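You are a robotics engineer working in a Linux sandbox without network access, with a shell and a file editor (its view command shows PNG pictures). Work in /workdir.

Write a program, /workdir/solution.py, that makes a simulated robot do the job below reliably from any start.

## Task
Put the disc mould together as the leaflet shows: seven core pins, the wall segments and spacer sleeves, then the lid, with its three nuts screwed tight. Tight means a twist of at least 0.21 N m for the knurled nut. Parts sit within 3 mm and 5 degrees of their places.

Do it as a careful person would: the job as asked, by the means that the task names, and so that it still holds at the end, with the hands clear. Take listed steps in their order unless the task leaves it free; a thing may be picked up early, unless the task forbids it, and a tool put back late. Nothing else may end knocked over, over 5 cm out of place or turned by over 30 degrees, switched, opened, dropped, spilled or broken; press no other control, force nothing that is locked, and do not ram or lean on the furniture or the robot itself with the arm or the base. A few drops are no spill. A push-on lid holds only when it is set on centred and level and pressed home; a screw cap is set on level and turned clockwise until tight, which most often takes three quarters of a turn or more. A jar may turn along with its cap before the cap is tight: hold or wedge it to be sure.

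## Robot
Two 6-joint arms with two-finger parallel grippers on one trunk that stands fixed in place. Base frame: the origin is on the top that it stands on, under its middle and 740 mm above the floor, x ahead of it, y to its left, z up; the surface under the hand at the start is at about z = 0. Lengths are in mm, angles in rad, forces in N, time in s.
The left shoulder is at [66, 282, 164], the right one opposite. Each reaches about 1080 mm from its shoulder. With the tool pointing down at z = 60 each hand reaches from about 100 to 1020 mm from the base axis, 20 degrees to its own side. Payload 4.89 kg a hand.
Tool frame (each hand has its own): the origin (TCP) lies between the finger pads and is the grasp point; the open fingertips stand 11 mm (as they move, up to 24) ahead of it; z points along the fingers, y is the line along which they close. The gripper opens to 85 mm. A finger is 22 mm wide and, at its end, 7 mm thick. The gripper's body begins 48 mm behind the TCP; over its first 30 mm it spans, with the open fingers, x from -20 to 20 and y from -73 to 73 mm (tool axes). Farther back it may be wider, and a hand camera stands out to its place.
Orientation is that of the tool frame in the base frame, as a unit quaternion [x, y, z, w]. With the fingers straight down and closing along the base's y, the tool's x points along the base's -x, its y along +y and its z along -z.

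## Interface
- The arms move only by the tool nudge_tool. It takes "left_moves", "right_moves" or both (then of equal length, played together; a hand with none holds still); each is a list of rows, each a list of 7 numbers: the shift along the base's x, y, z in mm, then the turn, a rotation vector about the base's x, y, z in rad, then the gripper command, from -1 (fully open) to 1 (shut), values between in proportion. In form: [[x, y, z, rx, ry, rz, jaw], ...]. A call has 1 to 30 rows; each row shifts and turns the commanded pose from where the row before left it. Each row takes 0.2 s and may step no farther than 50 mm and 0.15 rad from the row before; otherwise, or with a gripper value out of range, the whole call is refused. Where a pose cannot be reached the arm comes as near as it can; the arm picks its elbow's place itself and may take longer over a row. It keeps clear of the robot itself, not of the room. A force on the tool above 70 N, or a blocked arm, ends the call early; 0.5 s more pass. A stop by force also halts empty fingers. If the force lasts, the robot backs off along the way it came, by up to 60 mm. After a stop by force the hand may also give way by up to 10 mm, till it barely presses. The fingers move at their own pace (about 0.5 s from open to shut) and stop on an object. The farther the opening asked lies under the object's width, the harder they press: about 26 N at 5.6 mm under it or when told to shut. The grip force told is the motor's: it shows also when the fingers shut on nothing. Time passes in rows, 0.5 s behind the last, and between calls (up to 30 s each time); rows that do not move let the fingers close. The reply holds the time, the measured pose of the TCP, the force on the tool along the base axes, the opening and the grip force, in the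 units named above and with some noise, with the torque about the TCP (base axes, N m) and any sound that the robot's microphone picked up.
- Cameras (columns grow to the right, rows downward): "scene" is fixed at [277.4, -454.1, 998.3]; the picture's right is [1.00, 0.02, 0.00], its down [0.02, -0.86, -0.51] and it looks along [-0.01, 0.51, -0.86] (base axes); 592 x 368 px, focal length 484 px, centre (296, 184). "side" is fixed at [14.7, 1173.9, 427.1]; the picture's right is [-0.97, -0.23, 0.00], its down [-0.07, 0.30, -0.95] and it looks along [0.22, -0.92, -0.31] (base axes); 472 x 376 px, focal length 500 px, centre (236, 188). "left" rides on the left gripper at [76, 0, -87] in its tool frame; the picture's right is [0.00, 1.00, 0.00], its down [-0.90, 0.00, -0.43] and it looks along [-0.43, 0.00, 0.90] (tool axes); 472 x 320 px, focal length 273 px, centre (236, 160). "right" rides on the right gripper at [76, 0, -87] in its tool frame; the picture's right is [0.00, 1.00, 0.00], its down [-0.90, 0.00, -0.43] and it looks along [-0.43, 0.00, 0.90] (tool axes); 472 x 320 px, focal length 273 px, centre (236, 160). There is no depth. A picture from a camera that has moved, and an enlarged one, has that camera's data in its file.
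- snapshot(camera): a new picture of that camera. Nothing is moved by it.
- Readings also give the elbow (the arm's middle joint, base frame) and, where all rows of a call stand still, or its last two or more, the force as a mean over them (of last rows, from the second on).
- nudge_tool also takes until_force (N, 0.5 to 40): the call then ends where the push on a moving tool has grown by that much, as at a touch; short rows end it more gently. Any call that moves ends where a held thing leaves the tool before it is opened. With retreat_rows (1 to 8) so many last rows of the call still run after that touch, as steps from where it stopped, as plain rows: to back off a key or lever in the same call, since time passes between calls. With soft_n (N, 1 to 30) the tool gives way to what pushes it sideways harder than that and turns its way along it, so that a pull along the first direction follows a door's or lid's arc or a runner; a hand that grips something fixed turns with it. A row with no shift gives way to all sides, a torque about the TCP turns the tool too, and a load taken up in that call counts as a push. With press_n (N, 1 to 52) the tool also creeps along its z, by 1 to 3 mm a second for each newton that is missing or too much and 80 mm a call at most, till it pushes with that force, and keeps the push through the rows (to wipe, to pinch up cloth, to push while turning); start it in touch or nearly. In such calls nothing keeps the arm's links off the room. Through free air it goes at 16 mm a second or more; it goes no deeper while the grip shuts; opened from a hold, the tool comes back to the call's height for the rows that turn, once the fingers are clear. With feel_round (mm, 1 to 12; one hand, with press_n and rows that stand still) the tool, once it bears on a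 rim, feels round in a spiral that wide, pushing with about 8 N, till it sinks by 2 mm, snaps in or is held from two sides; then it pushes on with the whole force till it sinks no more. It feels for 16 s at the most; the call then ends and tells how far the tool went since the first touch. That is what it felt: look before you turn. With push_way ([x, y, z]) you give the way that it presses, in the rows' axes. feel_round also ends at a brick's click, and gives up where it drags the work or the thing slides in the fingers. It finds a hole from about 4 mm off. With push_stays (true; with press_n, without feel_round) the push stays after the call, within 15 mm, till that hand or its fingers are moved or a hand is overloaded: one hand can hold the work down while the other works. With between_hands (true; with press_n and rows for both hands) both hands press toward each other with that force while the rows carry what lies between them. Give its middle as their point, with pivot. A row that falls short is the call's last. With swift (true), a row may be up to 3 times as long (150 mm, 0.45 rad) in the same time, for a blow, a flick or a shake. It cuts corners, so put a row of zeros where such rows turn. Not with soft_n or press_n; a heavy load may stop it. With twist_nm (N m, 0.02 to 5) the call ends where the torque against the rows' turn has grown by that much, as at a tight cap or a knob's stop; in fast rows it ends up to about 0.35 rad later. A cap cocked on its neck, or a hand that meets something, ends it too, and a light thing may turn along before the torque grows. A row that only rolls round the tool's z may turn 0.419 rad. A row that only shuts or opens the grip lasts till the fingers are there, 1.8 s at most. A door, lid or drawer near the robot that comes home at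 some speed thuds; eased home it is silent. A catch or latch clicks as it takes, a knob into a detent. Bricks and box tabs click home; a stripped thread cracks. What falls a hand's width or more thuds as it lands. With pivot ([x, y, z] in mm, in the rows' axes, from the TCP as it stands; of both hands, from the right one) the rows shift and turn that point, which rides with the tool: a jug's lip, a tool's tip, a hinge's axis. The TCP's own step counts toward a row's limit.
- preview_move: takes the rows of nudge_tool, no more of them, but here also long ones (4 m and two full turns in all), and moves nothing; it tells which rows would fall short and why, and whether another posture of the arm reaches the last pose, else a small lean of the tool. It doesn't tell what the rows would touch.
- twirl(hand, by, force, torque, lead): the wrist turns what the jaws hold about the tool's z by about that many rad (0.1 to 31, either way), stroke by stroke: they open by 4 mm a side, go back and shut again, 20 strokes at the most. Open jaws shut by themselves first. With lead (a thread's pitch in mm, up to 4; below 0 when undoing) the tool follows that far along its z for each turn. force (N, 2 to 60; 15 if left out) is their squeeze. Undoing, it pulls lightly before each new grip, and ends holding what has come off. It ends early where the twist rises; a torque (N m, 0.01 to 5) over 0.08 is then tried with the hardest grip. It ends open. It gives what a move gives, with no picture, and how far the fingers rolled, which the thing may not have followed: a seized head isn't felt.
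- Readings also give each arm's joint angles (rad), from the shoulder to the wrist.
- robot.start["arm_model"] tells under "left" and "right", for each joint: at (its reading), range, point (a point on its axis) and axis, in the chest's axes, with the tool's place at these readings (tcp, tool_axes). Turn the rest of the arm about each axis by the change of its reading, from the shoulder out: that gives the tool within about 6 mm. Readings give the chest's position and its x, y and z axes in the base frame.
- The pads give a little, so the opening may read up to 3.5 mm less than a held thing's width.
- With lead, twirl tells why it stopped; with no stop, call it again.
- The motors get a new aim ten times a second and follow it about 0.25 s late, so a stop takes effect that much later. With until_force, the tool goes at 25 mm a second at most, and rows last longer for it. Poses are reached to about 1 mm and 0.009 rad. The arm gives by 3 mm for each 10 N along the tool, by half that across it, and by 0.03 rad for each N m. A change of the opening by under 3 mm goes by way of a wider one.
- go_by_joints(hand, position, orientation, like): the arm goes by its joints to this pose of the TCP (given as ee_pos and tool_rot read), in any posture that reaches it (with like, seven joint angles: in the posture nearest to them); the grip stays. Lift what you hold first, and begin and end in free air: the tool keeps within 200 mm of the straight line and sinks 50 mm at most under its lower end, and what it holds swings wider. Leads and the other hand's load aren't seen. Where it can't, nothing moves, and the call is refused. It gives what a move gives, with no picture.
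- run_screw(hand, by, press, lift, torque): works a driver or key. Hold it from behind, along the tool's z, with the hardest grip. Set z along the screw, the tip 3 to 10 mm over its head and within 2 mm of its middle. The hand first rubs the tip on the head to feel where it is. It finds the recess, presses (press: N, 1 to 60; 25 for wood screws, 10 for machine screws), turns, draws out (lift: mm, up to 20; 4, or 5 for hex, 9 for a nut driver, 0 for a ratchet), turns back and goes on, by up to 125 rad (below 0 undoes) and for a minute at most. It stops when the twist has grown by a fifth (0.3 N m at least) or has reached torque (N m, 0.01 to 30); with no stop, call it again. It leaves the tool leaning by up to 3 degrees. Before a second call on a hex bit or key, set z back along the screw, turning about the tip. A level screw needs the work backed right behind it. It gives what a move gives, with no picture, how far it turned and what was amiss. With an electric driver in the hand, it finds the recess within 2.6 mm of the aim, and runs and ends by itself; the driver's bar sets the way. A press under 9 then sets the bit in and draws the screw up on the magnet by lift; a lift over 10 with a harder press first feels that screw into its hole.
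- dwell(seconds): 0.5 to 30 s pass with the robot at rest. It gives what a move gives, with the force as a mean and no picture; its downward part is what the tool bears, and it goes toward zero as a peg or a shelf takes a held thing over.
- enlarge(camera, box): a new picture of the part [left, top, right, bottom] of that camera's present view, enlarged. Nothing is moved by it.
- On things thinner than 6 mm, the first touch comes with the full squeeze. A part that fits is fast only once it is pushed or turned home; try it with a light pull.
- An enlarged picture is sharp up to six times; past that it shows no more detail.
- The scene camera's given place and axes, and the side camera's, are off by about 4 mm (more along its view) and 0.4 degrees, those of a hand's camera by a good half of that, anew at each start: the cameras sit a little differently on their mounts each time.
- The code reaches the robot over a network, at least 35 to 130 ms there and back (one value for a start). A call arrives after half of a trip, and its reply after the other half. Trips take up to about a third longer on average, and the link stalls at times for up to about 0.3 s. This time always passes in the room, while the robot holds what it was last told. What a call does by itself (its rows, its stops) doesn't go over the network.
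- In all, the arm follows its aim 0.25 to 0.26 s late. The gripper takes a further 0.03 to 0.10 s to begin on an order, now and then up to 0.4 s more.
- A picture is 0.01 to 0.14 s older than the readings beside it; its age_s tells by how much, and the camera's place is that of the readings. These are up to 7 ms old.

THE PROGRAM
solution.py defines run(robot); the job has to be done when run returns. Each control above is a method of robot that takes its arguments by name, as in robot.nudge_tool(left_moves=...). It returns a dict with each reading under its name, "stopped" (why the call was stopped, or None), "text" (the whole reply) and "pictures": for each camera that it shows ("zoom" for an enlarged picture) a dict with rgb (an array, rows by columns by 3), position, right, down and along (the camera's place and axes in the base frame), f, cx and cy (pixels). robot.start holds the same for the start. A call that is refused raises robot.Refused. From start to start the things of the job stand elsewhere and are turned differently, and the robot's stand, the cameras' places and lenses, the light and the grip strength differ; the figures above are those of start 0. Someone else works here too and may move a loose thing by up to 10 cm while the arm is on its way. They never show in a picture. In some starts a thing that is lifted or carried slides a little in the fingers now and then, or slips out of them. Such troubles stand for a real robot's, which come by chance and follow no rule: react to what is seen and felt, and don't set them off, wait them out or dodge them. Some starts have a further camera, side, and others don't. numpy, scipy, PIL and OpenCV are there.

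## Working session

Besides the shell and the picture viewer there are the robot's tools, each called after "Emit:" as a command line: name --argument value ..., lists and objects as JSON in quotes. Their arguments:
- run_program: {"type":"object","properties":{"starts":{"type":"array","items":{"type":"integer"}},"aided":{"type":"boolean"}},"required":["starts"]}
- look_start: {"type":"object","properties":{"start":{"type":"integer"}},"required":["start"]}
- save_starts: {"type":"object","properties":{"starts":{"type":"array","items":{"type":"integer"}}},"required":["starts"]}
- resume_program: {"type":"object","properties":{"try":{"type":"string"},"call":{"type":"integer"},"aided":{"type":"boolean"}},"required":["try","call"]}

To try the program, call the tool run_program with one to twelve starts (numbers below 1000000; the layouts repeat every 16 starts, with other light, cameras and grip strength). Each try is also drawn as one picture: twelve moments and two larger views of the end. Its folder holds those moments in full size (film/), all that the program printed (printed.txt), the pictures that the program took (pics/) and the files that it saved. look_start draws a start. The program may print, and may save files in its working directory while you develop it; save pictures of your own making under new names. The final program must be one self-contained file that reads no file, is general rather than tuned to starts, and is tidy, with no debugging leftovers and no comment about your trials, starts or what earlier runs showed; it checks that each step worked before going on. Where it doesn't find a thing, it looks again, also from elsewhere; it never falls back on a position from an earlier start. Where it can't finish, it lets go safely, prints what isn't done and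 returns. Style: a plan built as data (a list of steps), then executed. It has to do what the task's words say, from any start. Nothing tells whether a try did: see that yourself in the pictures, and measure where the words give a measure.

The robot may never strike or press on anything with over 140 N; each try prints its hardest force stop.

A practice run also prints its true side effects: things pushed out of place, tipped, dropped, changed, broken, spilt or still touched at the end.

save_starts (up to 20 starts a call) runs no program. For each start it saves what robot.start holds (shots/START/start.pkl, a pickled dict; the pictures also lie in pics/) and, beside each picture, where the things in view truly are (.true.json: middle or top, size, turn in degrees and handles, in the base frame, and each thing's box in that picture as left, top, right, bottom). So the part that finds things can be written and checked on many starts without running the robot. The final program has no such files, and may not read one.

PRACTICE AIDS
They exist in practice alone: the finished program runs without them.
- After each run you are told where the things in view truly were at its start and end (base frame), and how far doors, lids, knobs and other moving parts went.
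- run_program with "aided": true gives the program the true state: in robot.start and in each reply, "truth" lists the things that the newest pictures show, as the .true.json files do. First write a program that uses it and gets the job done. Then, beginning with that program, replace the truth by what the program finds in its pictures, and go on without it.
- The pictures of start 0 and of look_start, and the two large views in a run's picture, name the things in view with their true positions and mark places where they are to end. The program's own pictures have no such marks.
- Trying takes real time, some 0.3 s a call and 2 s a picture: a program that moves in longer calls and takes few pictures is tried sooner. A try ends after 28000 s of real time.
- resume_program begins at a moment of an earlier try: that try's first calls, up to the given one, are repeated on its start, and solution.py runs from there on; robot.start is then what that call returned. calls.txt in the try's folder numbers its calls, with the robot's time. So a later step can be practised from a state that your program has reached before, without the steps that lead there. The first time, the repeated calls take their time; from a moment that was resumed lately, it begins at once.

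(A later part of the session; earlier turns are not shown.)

```bash
cd /workdir; ls; wc -l src/*.py; ls runs | tail -30
```

```text
__pycache__
dev
old
pics
runs
shots
solution.py
src
start0
  178 src/00_head.py
  116 src/10_kin.py
  148 src/20_room.py
  148 src/25_view.py
  228 src/30_arm.py
  147 src/40_find.py
  244 src/50_fit.py
  177 src/60_grasp.py
  424 src/70_job.py
 1810 total
015_start32
015_start33
015_start34
015_start35
015_start37
015_start39
015_start41
015_start42
015_start43
015_start44
015_start46
015_start47
016_start32
016_start33
016_start34
016_start44
017_start32
018_start32
019_start0
019_start1
019_start10
019_start11
019_start12
019_start15
019_start17
019_start2
019_start3
019_start5
019_start7
019_start9
```

```bash
cd /workdir; cat src/00_head.py src/10_kin.py src/20_room.py
```

```text
"""Assemble the disc mould: core pins, wall segments, spacer sleeves, lid, knurled nuts.

Lengths are in mm and angles in rad; a pose is a 4 x 4 matrix in the base frame.
A part's own frame has its origin in the middle of its foot and z along its axis;
for a wall segment the origin is the centre of its arc and x points to its middle.
"""
from contextlib import suppress
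from dataclasses import dataclass, field, replace
from functools import cached_property, lru_cache
from itertools import chain, islice, product

import cv2
import numpy as np
from scipy import fft, ndimage
from scipy.optimize import least_squares
from scipy.spatial.transform import Rotation

DEG = np.pi / 180
UP = np.array([0.0, 0.0, 1.0])

# The mould's base, in a frame whose x points from its middle to a stud.
PLATE_R, PLATE_TOP = 130.0, 14.0
DISC_R, DISC_TOP = 74.2, 26.3
RING_R, RING_TOP = (91.0, 97.0), 22.0
HOLE_PITCH, HOLE_R, HOLE_FLOOR = 38.0, 7.4, 4.0
HOLE_ANGLES = np.arange(30, 390, 60) * DEG
STUD_PITCH, STUD_R, STUD_TOP = 113.0, 4.0, 74.0
STUD_ANGLES = np.array([0, 120, 240]) * DEG
BOLT_PITCH, BOLT_TOP = 115.0, 19.0

# The parts.
PIN_R, PIN_LENGTH, PIN_FLAT_R, PIN_TAPER = 5.9, 54.0, 3.9, 3.0
WALL_R, WALL_HEIGHT, WALL_HALF_ARC = (76.0, 90.0), 36.0, 59.3 * DEG
SLEEVE_R, SLEEVE_HEIGHT, SLEEVE_BORE_R = 9.8, 36.0, 5.4
LID_R, LID_THICK, EAR_R, EAR_HOLE_R, LID_HOLE_R = 89.7, 6.0, 13.5, 5.1, 6.8
KNOB_R, KNOB_TOP = 18.5, 38.0
NUT_R, NUT_HEIGHT, NUT_BORE_R, NUT_LEAD = 15.3, 16.0, 4.6, 1.25
NUT_COLLAR_R, NUT_COLLAR_HEIGHT = 9.0, 6.0
GRIP_WIDTH = {"pin": 12.0, "segment": 15.0, "sleeve": 20.0, "lid": 37.3, "nut": 30.2}
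SMALL_PARTS = ("pin", "sleeve", "nut")
LID_SEAT = PLATE_TOP + WALL_HEIGHT
NUT_SEAT = LID_SEAT + LID_THICK
NUT_ON_THREAD = 64.5

# The pin rack and the leaflet's stand.
RACK_HALF, RACK_TOP, RACK_PITCH, RACK_FLOOR = (135.0, 19.5), 20.0, 38.0, 5.0
RACK_TABS = (157.0, 11.0)
LEAFLET_HALF_WIDTH, LEAFLET_DEPTH, LEAFLET_TOP = 211.0, 193.0, 265.0


class Trouble(Exception):
    """Something did not go as planned; the step may be tried again."""


class NoWay(Trouble):
    """The arm cannot get there; nothing has moved."""


class Lost(Trouble):
    """A part is not where it should be."""

    def __init__(self, part, how):
        super().__init__(f"a {part.kind} {how}")
        self.part = part


class Gone(Trouble):
    """A part is nowhere on the bench; another try is of no use."""


# ---------------------------------------------------------------- geometry

def pose(position=(0, 0, 0), rotation=np.eye(3)):
    T = np.eye(4)
    T[:3, :3], T[:3, 3] = rotation, position
    return T


def turn(vector):
    return Rotation.from_rotvec(vector).as_matrix()


def flat_pose(x, y, z=0.0, yaw=0.0):
    return pose((x, y, z), turn(UP * yaw))


def shifted(T, offset):
    return pose(T[:3, 3] + offset, T[:3, :3])


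def inverse(T):
    return pose(-T[:3, :3].T @ T[:3, 3], T[:3, :3].T)


def apply(T, points):
    return np.asarray(points, float) @ T[:3, :3].T + T[:3, 3]


def apply_to_spheres(T, spheres):
    return np.c_[apply(T, spheres[:, :3]), spheres[:, 3]]


def spheres_at(points, radius):
    return np.c_[points, np.full(len(points), radius)]


def between(A, B, share):
    return pose(A[:3, 3] + share * (B[:3, 3] - A[:3, 3]), turn(share * turn_between(A, B)) @ A[:3, :3])


def turn_between(A, B):
    """The rotation vector, in base axes, that takes pose A's axes to pose B's."""
    return Rotation.from_matrix(B[:3, :3] @ A[:3, :3].T).as_rotvec()


def yaw_of(T):
    return np.arctan2(T[1, 0], T[0, 0])


def tilt_of(T):
    return np.arccos(np.clip(T[2, 2], -1, 1))


def heading_of(T):
    """The direction in which a pose's z leans."""
    return np.arctan2(T[1, 2], T[0, 2])


def wrap(angle, period=2 * np.pi):
    return (angle + period / 2) % period - period / 2


def polar(radius, angle, z=0.0):
    angle = np.asarray(angle, float)
    return np.stack(np.broadcast_arrays(radius * np.cos(angle), radius * np.sin(angle), z), -1)


def around(count):
    return np.arange(count) * 2 * np.pi / count


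def length(vectors):
    return np.linalg.norm(vectors, axis=-1)


def unit(vectors):
    return vectors / np.maximum(length(vectors), 1e-9)[..., None]


def grid(xs, ys, zs):
    return np.stack(np.meshgrid(xs, ys, zs, indexing="ij"), -1).reshape(-1, 3)


def tool_down(yaw=0.0, lean=0.0):
    """Tool axes with the fingers down; a positive lean points them away from the camera."""
    return turn(UP * yaw) @ turn((0, -lean, 0)) @ np.diag([-1.0, 1.0, -1.0])


def from_outside(*gaps):
    """Signed distance to a solid, from the signed distances to its mutually square faces."""
    gaps = np.stack(np.broadcast_arrays(*gaps), -1)
    return length(np.maximum(gaps, 0)) + np.minimum(gaps.max(-1), 0)


def to_cylinder(p, radius, foot, top, centre=(0.0, 0.0)):
    across = np.hypot(p[..., 0] - centre[0], p[..., 1] - centre[1])
    return from_outside(across - radius, np.maximum(foot - p[..., 2], p[..., 2] - top))


def to_box(p, low, high):
    return from_outside(*(np.maximum(low[i] - p[..., i], p[..., i] - high[i]) for i in range(3)))


def to_capsule(p, start, end, radius):
    axis = end - start
    share = np.clip((p - start) @ axis / max(axis @ axis, 1e-9), 0, 1)
    return length(p - start - share[..., None] * axis) - radius


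# ---------------------------------------------------------------- the robot's shape

UPPER_ARM, FOREARM, WRIST_LINK, WRIST_TO_TCP = 425.0, 392.0, 100.0, 242.0
SHOULDER_OFFSET, ELBOW_OFFSET, WRIST_OFFSET = 138.0, 7.0, 134.0
FULL_OPENING = 85.0
BEARING_LIMIT, ROLL_LIMIT = 166 * DEG, 170 * DEG
CAMERA_MOUNT = pose((75.55, 0, -87.6), np.array([[0, -0.9022, -0.4313], [1, 0, 0], [0, -0.4313, 0.9022]]))
HAND_CAPSULES = [((0, 0, -170), (0, 0, -80), 50.0), ((0, -45, -45), (0, 45, -45), 35.0),
                 ((0, -42, 0), (0, 42, 0), 20.0), ((0, 0, -110), (81, 0, -98), 30.0)]
TRUNK = [(np.array([0.0, 0.0, 0.0]), np.array([0.0, 0.0, 30.0]), 48.0),
         (np.array([25.0, 0.0, 90.0]), np.array([-100.0, 0.0, 90.0]), 38.0),
         (np.array([-10.0, 0.0, 100.0]), np.array([-150.0, 0.0, 850.0]), 25.0)]


def finger_reach(opening):
    """How far the fingertips stand ahead of the TCP."""
    return 24 - 57 + np.sqrt(57 ** 2 - (opening / 2 - 6) ** 2)


@lru_cache(maxsize=None)
def hand_spheres(opening):
    """Gripper and camera as spheres in the tool frame: rows of x, y, z, radius."""
    half, tip = opening / 2, finger_reach(opening)
    groups = []
    for side in (-1, 1):
        groups += [(grid([-9, 0, 9], side * (half + np.array([2, 5])), tip - np.array([2, 9, 16, 26, 36])), 2),
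                   (grid([-7, 7], [side * (half + 9)], [tip - 22, tip - 30]), 5),
                   (grid([-7, 7], [side * (half + 14)], [tip - 40]), 7),
                   (grid([-9, 9], [side * (half + 20)], [tip - 54]), 11),
                   (grid([-8, 8], [side * (37 + half * 0.55)], [-68, -85]), 13)]
    groups += [(grid([0], [-18, 18], [-68]), 20),
               (grid([0], [0], [-105, -135, -165]), 44),
               (grid([-38], [-9, 9], [-95, -116]), 17),
               (grid([55], [0], [-112]), 18),
               (grid([81], [-9, 9], [-98]), 22)]
    return np.vstack([spheres_at(points, radius) for points, radius in groups])


class Kinematics:
    """Closed-form model of one arm in its elbow-up posture.

    A stance is (bearing of the arm's plane, radius of the wrist in it, height of the TCP,
    pitch, sideways lean, roll). Straight lines between stances keep within the joints' ranges.
    """

    def __init__(self, foot, shoulder_height):
        self.foot = np.array([foot[0], foot[1], 0.0])
        self.hub = self.foot + UP * shoulder_height
        self.side = -np.sign(foot[1])

    def stance(self, T):
        axis = T[:3, 2]
        wrist = T[:3, 3] - WRIST_TO_TCP * axis - self.foot
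        radius = np.sqrt(max(wrist[0] ** 2 + wrist[1] ** 2 - WRIST_OFFSET ** 2, 0.0))
        bearing = wrap(np.arctan2(wrist[1], wrist[0]) - np.arctan2(self.side * WRIST_OFFSET, radius))
        outward, sideways = polar(1, [bearing, bearing + np.pi / 2])
        pitch = np.arctan2(axis @ outward, -axis[2])
        lean = np.arcsin(np.clip(axis @ sideways, -1, 1))
        back = -np.cos(pitch) * outward - np.sin(pitch) * UP
        roll = np.arctan2(np.cross(axis, back) @ T[:3, 0], back @ T[:3, 0])
        return np.array([bearing, radius, T[2, 3], pitch, lean, roll])

    def tool(self, stance):
        bearing, radius, height, pitch, lean, roll = stance
        outward, sideways = polar(1, [bearing, bearing + np.pi / 2])
        back = -np.cos(pitch) * outward - np.sin(pitch) * UP
        axis = np.cos(lean) * (np.sin(pitch) * outward - np.cos(pitch) * UP) + np.sin(lean) * sideways
        x = np.cos(roll) * back + np.sin(roll) * np.cross(axis, back)
        position = self.foot + radius * outward + self.side * WRIST_OFFSET * sideways + WRIST_TO_TCP * axis
        position[2] = height
        return pose(position, np.array([x, np.cross(axis, x), axis]).T)

    def links(self, T, strict=True):
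        """Capsules from the foot to the flange; if strict, None where the joints cannot take the pose."""
        bearing, radius, _, pitch, _, roll = self.stance(T)
        outward, sideways = polar(1, [bearing, bearing + np.pi / 2])
        sideways = sideways * self.side
        wrist = T[:3, 3] - WRIST_TO_TCP * T[:3, 2]
        knuckle = wrist - WRIST_LINK * (np.cos(pitch) * outward + np.sin(pitch) * UP)
        out, rise = (knuckle - self.hub) @ outward, knuckle[2] - self.hub[2]
        span = np.hypot(out, rise)
        bend = (UPPER_ARM ** 2 + span ** 2 - FOREARM ** 2) / (2 * UPPER_ARM * span)
        slope = np.arctan2(rise, out) + np.arccos(np.clip(bend, -1, 1))
        if strict and not (abs(bearing) < BEARING_LIMIT and abs(roll) < ROLL_LIMIT and radius > 60
                           and 130 < span < UPPER_ARM + FOREARM - 8 and -15 * DEG < slope < 178 * DEG):
            return None
        shoulder = self.hub + SHOULDER_OFFSET * sideways
        elbow = self.hub + UPPER_ARM * (np.cos(slope) * outward + np.sin(slope) * UP)
        forearm_end = knuckle - (WRIST_OFFSET - ELBOW_OFFSET) * sideways
        return [(self.foot, self.foot + 10 * UP, 76.0),
                (self.foot, self.hub + 15 * UP, 62.0),
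                (self.hub, shoulder + 15 * sideways, 62.0),
                (shoulder, elbow + SHOULDER_OFFSET * sideways, 56.0),
                (elbow + (SHOULDER_OFFSET + 15) * sideways, elbow, 62.0),
                (elbow + ELBOW_OFFSET * sideways, forearm_end, 42.0),
                (forearm_end - 15 * sideways, knuckle, 44.0),
                (knuckle - 0.15 * (wrist - knuckle), wrist, 44.0),
                (wrist - 15 * T[:3, 2], wrist + 70 * T[:3, 2], 44.0)]


def capsule_spheres(capsules, count=5):
    return np.vstack([spheres_at(np.linspace(a, b, count), radius) for a, b, radius in capsules])


def to_capsules(p, capsules):
    return np.min([to_capsule(p, *capsule) for capsule in capsules], axis=0)


def own_clearance(links, held):
    """The least gap between the outer end of an arm (spheres `held`) and its own inner links."""
    wrist = capsule_spheres(links[6:], 3)
    outer = np.vstack([held, wrist])
    return min((to_capsules(outer[:, :3], links[:4]) - outer[:, 3]).min(),
               (to_capsule(held[:, :3], *links[5]) - held[:, 3]).min())



# ---------------------------------------------------------------- the things on the bench

def to_pin(p):
    return to_cylinder(p, PIN_R, 0, PIN_LENGTH)


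def to_sleeve(p):
    return to_cylinder(p, SLEEVE_R, 0, SLEEVE_HEIGHT)


def to_nut(p):
    return np.minimum(to_cylinder(p, NUT_R, NUT_COLLAR_HEIGHT, NUT_HEIGHT), to_cylinder(p, NUT_COLLAR_R, 0, NUT_HEIGHT))


def to_segment(p):
    radius, angle = np.hypot(p[..., 0], p[..., 1]), np.abs(np.arctan2(p[..., 1], p[..., 0]))
    return from_outside(np.maximum(WALL_R[0] - radius, radius - WALL_R[1]),
                        np.maximum(-p[..., 2], p[..., 2] - WALL_HEIGHT),
                        radius * np.sin(np.clip(angle - WALL_HALF_ARC, -np.pi / 2, np.pi / 2)))


def to_lid(p):
    ears = [to_cylinder(p, EAR_R, 0, LID_THICK, polar(radius, angle))
            for angle in STUD_ANGLES for radius in (STUD_PITCH - EAR_R, STUD_PITCH)]
    return np.min(ears + [to_cylinder(p, LID_R, 0, LID_THICK), to_cylinder(p, KNOB_R, 0, KNOB_TOP)], axis=0)


def to_mould(p):
    studs = [to_cylinder(p, STUD_R, 0, STUD_TOP, polar(STUD_PITCH, angle)) for angle in STUD_ANGLES]
    bolts = [to_cylinder(p, 9, 0, BOLT_TOP, polar(BOLT_PITCH, angle + 60 * DEG)) for angle in STUD_ANGLES]
    steps = [to_cylinder(p, radius, 0, top)
             for radius, top in ((PLATE_R, PLATE_TOP), (RING_R[1], RING_TOP), (DISC_R, DISC_TOP))]
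    return np.min(studs + bolts + steps, axis=0)


def to_rack_tabs(p):
    return to_box(np.abs(p), (RACK_HALF[0], -RACK_TABS[1], 0), (*RACK_TABS, 10))


def to_rack(p):
    return np.minimum(to_rack_tabs(p), to_box(p, (-RACK_HALF[0], -RACK_HALF[1], 0), (*RACK_HALF, RACK_TOP)))


def to_leaflet(p):
    """The leaning board and all under it; the origin is the middle of its front edge, x points back."""
    slope = p @ unit(np.array([-LEAFLET_TOP, 0, LEAFLET_DEPTH])) - 6
    return np.maximum(slope, to_box(p, (-6, -LEAFLET_HALF_WIDTH, 0), (LEAFLET_DEPTH, LEAFLET_HALF_WIDTH, LEAFLET_TOP)))


def to_unseen(p):
    """Stands for whatever may be on the bench until it has been looked at."""
    return p[..., 2] - LEAFLET_TOP


# For each kind: the signed distance to it, and how far it extends from its origin.
SOLIDS = {"pin": (to_pin, 55), "sleeve": (to_sleeve, 38), "nut": (to_nut, 23), "segment": (to_segment, 97),
          "lid": (to_lid, 128), "mould": (to_mould, 140), "rack": (to_rack, 160), "rack tabs": (to_rack_tabs, 160),
          "leaflet": (to_leaflet, 390), "unseen": (to_unseen, np.inf)}

# Spheres that stand for a part while it is carried.
BULK = {"pin": spheres_at(grid([0], [0], np.linspace(6, 48, 5)), PIN_R),
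        "sleeve": spheres_at(grid([0], [0], [10, 18, 26]), SLEEVE_R),
        "nut": spheres_at(polar(8, around(6), 8), 8),
        "segment": spheres_at(np.vstack([polar(83, np.linspace(-55, 55, 13) * DEG, z) for z in (7, 29)]), 7),
        "lid": spheres_at(np.vstack([polar(radius, around(count), 4)
                                     for radius, count in ((40, 8), (86, 24), (105, 3), (122, 3))]), 4)}


MIDDLE = {"pin": UP * PIN_LENGTH / 2, "sleeve": UP * SLEEVE_HEIGHT / 2, "nut": UP * NUT_HEIGHT / 2,
          "segment": polar(np.mean(WALL_R), 0, WALL_HEIGHT / 2), "lid": UP * LID_THICK / 2}


def lying_pose(kind, middle, heading, tilt, spin=0.0):
    """The pose of a part that has its middle at a point and leans toward a heading."""
    return pose(middle, turn(UP * heading) @ turn((0, tilt, 0)) @ turn(UP * spin)) @ pose(-MIDDLE[kind])


def middle_height(kind, tilt):
    """How high a part's middle is when it rests on the bench."""
    return MIDDLE[kind][2] * abs(np.cos(tilt)) + GRIP_WIDTH[kind] / 2 * np.sin(tilt)


def settled(kind, T):
    """A small part's measured pose, made straight and put on the bench where it nearly is.
    Both ends of a pin or sleeve are alike; the lower one counts as its foot."""
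    middle, heading, tilt = apply(T, MIDDLE[kind]), heading_of(T), tilt_of(T)
    if kind != "nut" and tilt > np.pi / 2:
        heading, tilt = heading + np.pi, np.pi - tilt
    askew = wrap(tilt, np.pi / 2)
    if abs(askew) < (3 if kind == "pin" and tilt < 1 else 10) * DEG:
        tilt -= askew
    if middle[2] < middle_height(kind, tilt) + 3:
        middle[2] = middle_height(kind, tilt)
    return lying_pose(kind, middle, heading, tilt)


@dataclass(eq=False)
class Thing:
    kind: str
    pose: np.ndarray
    placed: bool = False
    just_found: bool = False
    bound: bool = False

    @property
    def middle(self):
        return apply(self.pose, MIDDLE.get(self.kind, 5 * UP))

    @property
    def fallen(self):
        return tilt_of(self.pose) > 20 * DEG

    def distance(self, points):
        return SOLIDS[self.kind][0](apply(inverse(self.pose), points))


@dataclass
class Room:
    wall: float
    things: list = field(default_factory=list)
    bench: np.ndarray = None

    def without(self, *things):
        return Room(self.wall, [thing for thing in self.things if thing not in things], self.bench)

    def forget(self, *things):
        self.things[:] = self.without(*things).things

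    def all(self, *kinds):
        return [thing for thing in self.things if thing.kind in kinds]

    def loose(self, *kinds):
        return [thing for thing in self.all(*kinds) if not thing.placed]

    def to_things(self, points, horizon=120.0):
        gap = np.full(len(points), horizon)
        for thing in self.things:
            near = length(points - thing.pose[:3, 3]) < SOLIDS[thing.kind][1] + horizon
            if near.any():
                gap[near] = np.minimum(gap[near], thing.distance(points[near]))
        return gap

    def gaps(self, spheres):
        """The free space around each sphere: to the things, the bench and the wall behind it."""
        points = spheres[:, :3]
        return np.min([self.to_things(points), points[:, 2], self.wall - points[:, 0]], axis=0) - spheres[:, 3]
```

```bash
cd /workdir; cat src/25_view.py src/30_arm.py
```

```text
# ---------------------------------------------------------------- pictures

FAINT_EDGE = 0.05
BENCH_COLOUR = np.float32([88, 112, 86])
BALL = 1.06 * unit(np.delete(grid(*[(-1.0, 0.0, 1.0)] * 3), 13, axis=0))


def camera_pose(picture):
    axes = np.array([picture["right"], picture["down"], picture["along"]], float).T
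    return pose(picture["position"], Rotation.from_matrix(axes).as_matrix())


@dataclass(eq=False)
class View:
    """A picture, its camera's pose, and where the robot stood when it was taken."""
    picture: dict
    camera: np.ndarray
    tool: np.ndarray = None
    opening: float = FULL_OPENING
    robot: list = ()

    @property
    def size(self):
        return np.array(self.picture["rgb"].shape[1::-1])

    @cached_property
    def lens(self):
        f, cx, cy = (self.picture[key] for key in ("f", "cx", "cy"))
        return np.array([[f, 0, cx - 0.5], [0, f, cy - 0.5], [0, 0, 1]])

    def project(self, points, camera=None):
        """Column and row of points; those behind the camera land far outside the picture."""
        local = apply(inverse(self.camera if camera is None else camera), points)
        return self.lens[:2, 2] + self.lens[0, 0] * local[..., :2] / np.maximum(local[..., 2:], 1e-3)

    def on_level(self, pixels, height):
        """Where the rays through these pixels meet a level plane."""
        offset = (pixels - self.lens[:2, 2]) / self.lens[0, 0]
        rays = np.concatenate([offset, np.ones_like(offset[..., :1])], -1) @ self.camera[:3, :3].T
        return self.camera[:3, 3] + rays * (height - self.camera[2, 3]) / np.minimum(rays[..., 2:], -1e-6)

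    def box_around(self, points):
        """A box of the picture's own proportions that holds the points, for enlarging."""
        pixels = np.clip(self.project(points), 0, self.size)
        low, high = pixels.min(0), pixels.max(0)
        extent = np.round(self.size * np.clip(((high - low + 6) / self.size).max(), 1 / 6, 1))
        corner = np.round(np.clip((low + high - extent) / 2, 0, self.size - extent))
        return [int(value) for value in np.r_[corner, corner + extent]]

    def shows(self, points, margin=2):
        pixels = self.project(points)
        return ((pixels > margin) & (pixels < self.size - 1 - margin)).all(-1)

    def cover(self, mask, spheres):
        """Mark the convex hull of these spheres in a mask."""
        points = (spheres[:, None, :3] + spheres[:, None, 3:] * BALL).reshape(-1, 3)
        points = points[apply(inverse(self.camera), points)[:, 2] > 10]
        if len(points) > 2:
            cv2.fillConvexPoly(mask, cv2.convexHull(np.clip(self.project(points), -3e4, 3e4).astype(np.int32)), 1)

    @cached_property
    def robot_mask(self):
        """The pixels that the robot itself may fill."""
        mask = np.zeros(self.size[::-1], np.uint8)
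        hand = hand_spheres(round(self.opening))
        for side in (-1, 1):
            finger = hand[(side * hand[:, 1] > 0) & (hand[:, 2] > -60)]
            for piece in (finger[finger[:, 3] < 6], finger[finger[:, 3] > 2]):
                self.cover(mask, apply_to_spheres(self.tool, piece + (0, 0, 0, 1)))
        for start, end, radius in self.robot:
            self.cover(mask, spheres_at(np.linspace(start, end, 8), radius + 3))
        return mask

    def things_mask(self, things):
        """The pixels that these things may fill."""
        mask = np.zeros(self.size[::-1], np.uint8)
        for thing in things:
            points, spacing = filling(thing.kind)
            points = apply(thing.pose, points)
            points = points[self.shows(points, 0)]
            if len(points):
                spots = np.zeros_like(mask)
                spots[tuple(np.round(self.project(points)).astype(int).T[::-1])] = 1
                spread = int(spacing * self.picture["f"] / length(points - self.camera[:3, 3]).min()) + 1
                mask |= cv2.dilate(spots, cv2.getStructuringElement(cv2.MORPH_ELLIPSE, (2 * spread + 1,) * 2))
        return mask

    @cached_property
    def gradients(self):
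        """The colour gradient at each pixel, as a tensor (xx, xy, yy)."""
        shade = cv2.GaussianBlur(np.log(np.float32(self.picture["rgb"]) + 25), (0, 0), 0.9)
        dy, dx = np.gradient(shade, axis=(0, 1))
        return np.dstack([(dx * dx).sum(-1), (dx * dy).sum(-1), (dy * dy).sum(-1)])

    @cached_property
    def colours(self):
        """For each colour class, how well each pixel fits it, from 0 to 1."""
        rgb = np.float32(self.picture["rgb"])
        tint = greenness(rgb)
        gain = BENCH_COLOUR / np.maximum(np.median(rgb[tint >= min(0.6 * np.percentile(tint, 95), tint.max())], axis=0), 1)
        rgb *= gain + (gain[1] - gain) * ramp(rgb.min(-1, keepdims=True), 200, 250)
        red, green, blue = np.moveaxis(rgb, -1, 0)
        total, light = rgb.sum(-1) + 30, rgb.max(-1)
        bench = ramp(greenness(rgb), 0.012, 0.04)
        warm = ramp((red - blue) / total, 0.05, 0.1) * ramp((red - green) / total, -0.04, -0.015)
        crimson = ramp((red - 1.5 * green) / total, 0.0, 0.08)
        nearby = np.float32(cv2.medianBlur(np.uint8(np.minimum(light, 255)), 45))
        classes = {"bench": bench * (1 - warm), "warm": warm * (1 - crimson), "red": crimson,
                   "pale": (1 - bench) * (1 - warm) * ramp(light, 75, 110),
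                   "dark": ramp(light / (nearby + 1), 0.8, 0.55)}
        return {**classes, **{"not " + name: 1 - fit for name, fit in classes.items()}}


def surroundings(kind, T, margin=12):
    """Points that enclose a part with a margin."""
    spheres = apply_to_spheres(T, BULK[kind])
    return (spheres[:, None, :3] + (spheres[:, None, 3:] + margin) * BALL).reshape(-1, 3)


def ramp(value, zero, one):
    return np.clip((value - zero) / (one - zero), 0, 1)


@lru_cache(maxsize=None)
def filling(kind):
    """Points that fill the skin of a solid, and their spacing."""
    solid, extent = SOLIDS[kind]
    spacing = max(3.0, extent / 40)
    marks = np.arange(-extent, extent, spacing)
    points = grid(marks, marks, marks[marks >= 0])
    return points[np.abs(solid(points)) < 0.6 * spacing], spacing


def greenness(rgb):
    red, green, blue = np.moveaxis(cv2.GaussianBlur(np.float32(rgb), (0, 0), 0.6), -1, 0)
    return (green - np.maximum(red, blue)) / (red + green + blue + 30)


def find_wall(picture):
    """The wall stands where the green bench top ends."""
    view = View(picture, camera_pose(picture))
    green = greenness(picture["rgb"])
    mask = cv2.erode((green > 0.4 * np.percentile(green, 90)).astype(np.uint8), np.ones((3, 3)))
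    _, labels, stats, _ = cv2.connectedComponentsWithStats(mask)
    bench = labels == 1 + stats[1:, cv2.CC_STAT_AREA].argmax()
    return np.percentile(view.on_level(np.argwhere(bench)[:, ::-1], 0)[:, 0], 99.7)


# ---------------------------------------------------------------- moving an arm

ROW_SHIFT, ROW_TURN, ROWS_A_CALL = 46.0, 0.138, 30
TRAVEL_GAP = 25.0
BODY_GAP = 7.0                                  # more than the fingers need
OWN_GAP, OTHER_GAP, TRUNK_GAP = 18.0, 22.0, 4.0  # nearer than this the robot refuses to go


def row_size(A, B):
    return max(length(B[:3, 3] - A[:3, 3]) / ROW_SHIFT, length(turn_between(A, B)) / ROW_TURN)


def eased(leg, pace=1.0):
    """Poses for the rows along leg(share), as runs that each start and end gently."""
    shares = np.linspace(0, 1, 25)
    poses = [leg(share) for share in shares]
    covered = np.cumsum([0] + [row_size(A, B) + 1e-9 for A, B in zip(poses, poses[1:])])
    marks = np.linspace(0, covered[-1], int(covered[-1] / (23 * pace)) + 2)
    runs = []
    for start, end in zip(marks, marks[1:]):
        steps = np.zeros(0)
        while steps.sum() < end - start:
            rank = np.arange(len(steps) + 1)
            steps = np.minimum(0.15 + 0.25 * np.minimum(rank, rank[::-1]), pace)
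        reached = start + np.cumsum(steps) * (end - start) / steps.sum()
        runs.append([leg(share) for share in np.interp(reached, covered, shares)])
    return runs


class Arm:
    """One arm with its gripper. `aim` mirrors the robot's commanded pose, `pose` is the measured one."""

    def __init__(self, robot, name, room):
        self.robot, self.name, self.room = robot, name, room
        self.kinematics = Kinematics(robot.start["arm_model"][name]["point"][0], robot.start["chest position"][2])
        self.other = None
        self.held, self.in_hand, self.grip_width = None, None, 0.0
        self.opening = FULL_OPENING
        self.camera_fix = np.eye(4)
        self.reading_error = np.eye(4)
        self.read(robot.start)
        self.aim = self.pose

    def read(self, reply):
        self.pose = pose(reply[f"{self.name}_ee_pos"], Rotation.from_quat(reply[f"{self.name}_tool_rot"]).as_matrix())
        self.force = np.array(reply[f"{self.name}_contact_force"])
        self.width = reply[f"{self.name}_width"]

    # ---- what is in the way

    def outline(self, T=None):
        """The whole arm as capsules."""
        T = self.aim if T is None else T
        hand = [(apply(T, a), apply(T, b), radius) for a, b, radius in HAND_CAPSULES]
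        return self.kinematics.links(T, strict=False) + hand

    def robot_gap(self, T, hand, other_at=None):
        """The free space between this arm and the rest of the robot, beyond what the robot insists on."""
        links = self.kinematics.links(T)
        if links is None:
            return -np.inf
        moving = np.vstack([hand, capsule_spheres(links[2:])])
        return min(own_clearance(links, hand) - OWN_GAP,
                   (to_capsules(moving[:, :3], TRUNK) - moving[:, 3]).min() - TRUNK_GAP,
                   (to_capsules(moving[:, :3], self.other.outline(other_at)) - moving[:, 3]).min() - OTHER_GAP)

    def room_gap(self, T, opening, room):
        """The free space between the hand and wrist and the room."""
        links = self.kinematics.links(T)
        if links is None:
            return -np.inf
        spheres = np.vstack([apply_to_spheres(T, hand_spheres(opening)), capsule_spheres(links[5:])])
        return (room.gaps(spheres) - BODY_GAP * (spheres[:, 3] > 12)).min()

    def travel_gap(self, T):
        opening = round(max(self.width, self.opening))
        load = apply_to_spheres(T @ self.in_hand, BULK[self.held.kind]) if self.held else np.zeros((0, 4))
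        hand = np.vstack([apply_to_spheres(T, hand_spheres(opening)), load])
        return min(self.robot_gap(T, hand), self.room_gap(T, opening, self.room), self.room.gaps(load).min(initial=np.inf))

    # ---- finding a way

    def leg(self, a, b):
        return lambda share: self.kinematics.tool(a + share * (b - a))

    def detours(self, start, goal):
        """Lists of stances to pass through, the plain ones first."""
        def moved(stance, radius=np.inf, height=-np.inf):
            return np.r_[stance[0], min(stance[1], radius), max(stance[2], height), stance[3:]]

        yield []
        for radius in (np.inf, 560, 450):
            for height in (110, 135, 160, 200, 260, 330, 400):
                yield [moved(start, height=height), moved(goal, height=height)]
                yield [moved(start, radius, height), moved(goal, radius, height)]
        dice = np.random.default_rng(0)
        for _ in range(150):
            ends = [end + dice.normal(size=6) * (0.15, 70, 0, 0.15, 0.15, 0.3) for end in (start, goal)]
            yield [moved(end, dice.uniform(450, 900), dice.uniform(100, 420)) for end in ends]

    def find_way(self, goal):
        """Legs from the aim to the goal that keep clear; near their ends they may be as close as the ends are."""
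        ends = [(T, self.travel_gap(T) - 2) for T in (self.aim, goal)]
        first, last = self.kinematics.stance(self.aim), self.kinematics.stance(goal)

        def clear(T):
            return self.travel_gap(T) >= min([TRAVEL_GAP] + [gap + 5 * row_size(T, end) for end, gap in ends])

        refusals = 0
        for stances in self.detours(first, last) if ends[1][1] > -5 else ():
            stances = [first, *stances, last]
            legs = [self.leg(a, b) for a, b in zip(stances, stances[1:]) if np.abs(a - b).max() > 1e-6]
            poses = [leg(share) for leg in legs for share in np.linspace(0, 1, int(2.5 * row_size(leg(0), leg(1))) + 3)]
            if all(clear(T) for offset in (4, 0, 2, 6, 1, 3, 5, 7) for T in poses[offset::8]):
                if not poses or self.reaches(poses[::-(len(poses) // 25 + 1)][::-1]):
                    return legs
                refusals += 1
                if refusals > 3:
                    break
        raise NoWay(f"no clear way for the {self.name} arm")

    def rows(self, poses):
        jaw = 1 - 2 * self.opening / FULL_OPENING
        return {f"{self.name}_moves": [[*map(float, np.r_[B[:3, 3] - A[:3, 3], turn_between(A, B)]), jaw]
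                                       for A, B in zip([self.aim, *poses], poses)]}

    def reaches(self, poses):
        """Ask the robot whether it can go through these poses."""
        return "fall short" not in self.robot.preview_move(**self.rows(poses))["text"]

    # ---- moving

    def send(self, poses, **options):
        """Run one call through these poses; True if a touch that was asked for ended it."""
        reply = self.robot.nudge_tool(**self.rows(poses), **options)
        self.read(reply)
        stopped = reply["stopped"] or ""
        self.aim = self.pose if stopped or "press_n" in options else poses[-1]
        touched = "as much as was asked" in stopped or "feel_round" in options
        if self.held and ("left the tool" in stopped or self.width < self.grip_width - 6):
            part, self.held = self.held, None
            part.pose = shifted(part.pose, (self.pose[:3, 3] - part.middle) * (1, 1, 0))
            raise Lost(part, f"slipped out of the {self.name} hand")
        if stopped and not touched and "left the tool" not in stopped:
            raise Trouble(f"the {self.name} arm was stopped: {stopped}")
        return touched

    def follow(self, legs, pace=1.0):
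        poses = []
        for run in (run for leg in legs for run in eased(leg, pace)):
            if len(poses) + len(run) > ROWS_A_CALL:
                self.send(poses)
                poses = []
            poses = poses + run
        if poses:
            self.send(poses)
        if length(self.pose[:3, 3] - self.aim[:3, 3]) > 8 or length(turn_between(self.pose, self.aim)) > 0.06:
            raise Trouble(f"the {self.name} arm fell short")

    def travel(self, goal):
        self.follow(self.find_way(goal))

    def slide(self, goal, pace=0.5):
        """Go in a straight line."""
        start = self.aim
        self.follow([lambda share: between(start, goal, share)], pace)

    def slide_to_first(self, goals, pace=0.5):
        """Go in a straight line to the first of these poses that is free and in reach, if any is."""
        for goal in goals:
            if self.travel_gap(goal) > 0 and self.reaches([between(self.aim, goal, 0.5), goal]):
                self.slide(goal, pace)
                return True
        return False

    @property
    def tool(self):
        """The tool's measured pose, in the terms of the last picture."""
        return inverse(self.reading_error) @ self.pose

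    def corrected(self, T):
        """The aim that should bring the tool to a nearby pose T, given how far it is off its aim now."""
        return self.aim @ inverse(self.tool) @ T

    def creep(self, goal, force, step=5.0):
        """Go slowly in a straight line; True if a touch ended it."""
        count = int(np.clip(np.ceil(length(goal[:3, 3] - self.aim[:3, 3]) / step), 1, ROWS_A_CALL))
        return self.send([between(self.aim, goal, (i + 1) / count) for i in range(count)], until_force=force)

    def feel_in(self, force):
        """Feel round for the opening under the held part, and press the part down into it."""
        self.send([self.aim] * 2, press_n=force, feel_round=5, push_way=[0, 0, -1])

    def twirl(self, **how):
        """Turn what is between the fingers; True if the twist rose to the torque asked for."""
        reply = self.robot.twirl(hand=self.name, **how)
        self.read(reply)
        self.aim, self.opening = self.pose, round(self.width)
        return "torque asked for" in (reply["stopped"] or "")

    def set_opening(self, opening):
        if opening != self.opening:
            self.opening = opening
            self.send([self.aim])

    # ---- looking

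    def view(self, points=None):
        """A picture from the hand's camera, enlarged on the given points if there are any."""
        camera = self.robot.start["pictures"][self.name]
        if points is None:
            picture = self.robot.snapshot(camera=self.name)["pictures"][self.name]
        else:
            whole = View(camera, self.pose @ CAMERA_MOUNT @ self.camera_fix)
            picture = self.robot.enlarge(camera=self.name, box=whole.box_around(points))["pictures"]["zoom"]
        tool = camera_pose(picture) @ inverse(CAMERA_MOUNT)
        self.reading_error = self.pose @ inverse(tool)
        return View(picture, camera_pose(picture) @ self.camera_fix, tool, self.width,
                    self.outline()[:-len(HAND_CAPSULES)] + self.other.outline() + TRUNK)

    def viewpoint(self, target, distance, roll, lean=0.0, off_axis=25 * DEG):
        """A pose from which the camera sees a point, `off_axis` from the fingers' direction."""
        bearing = self.kinematics.stance(pose(target, tool_down()))[0]
        axes = tool_down(bearing - roll, lean)
        ahead = CAMERA_MOUNT[:3, 3] + distance * np.array([-np.sin(off_axis), 0, np.cos(off_axis)])
        return pose(target - axes @ ahead, axes)
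```

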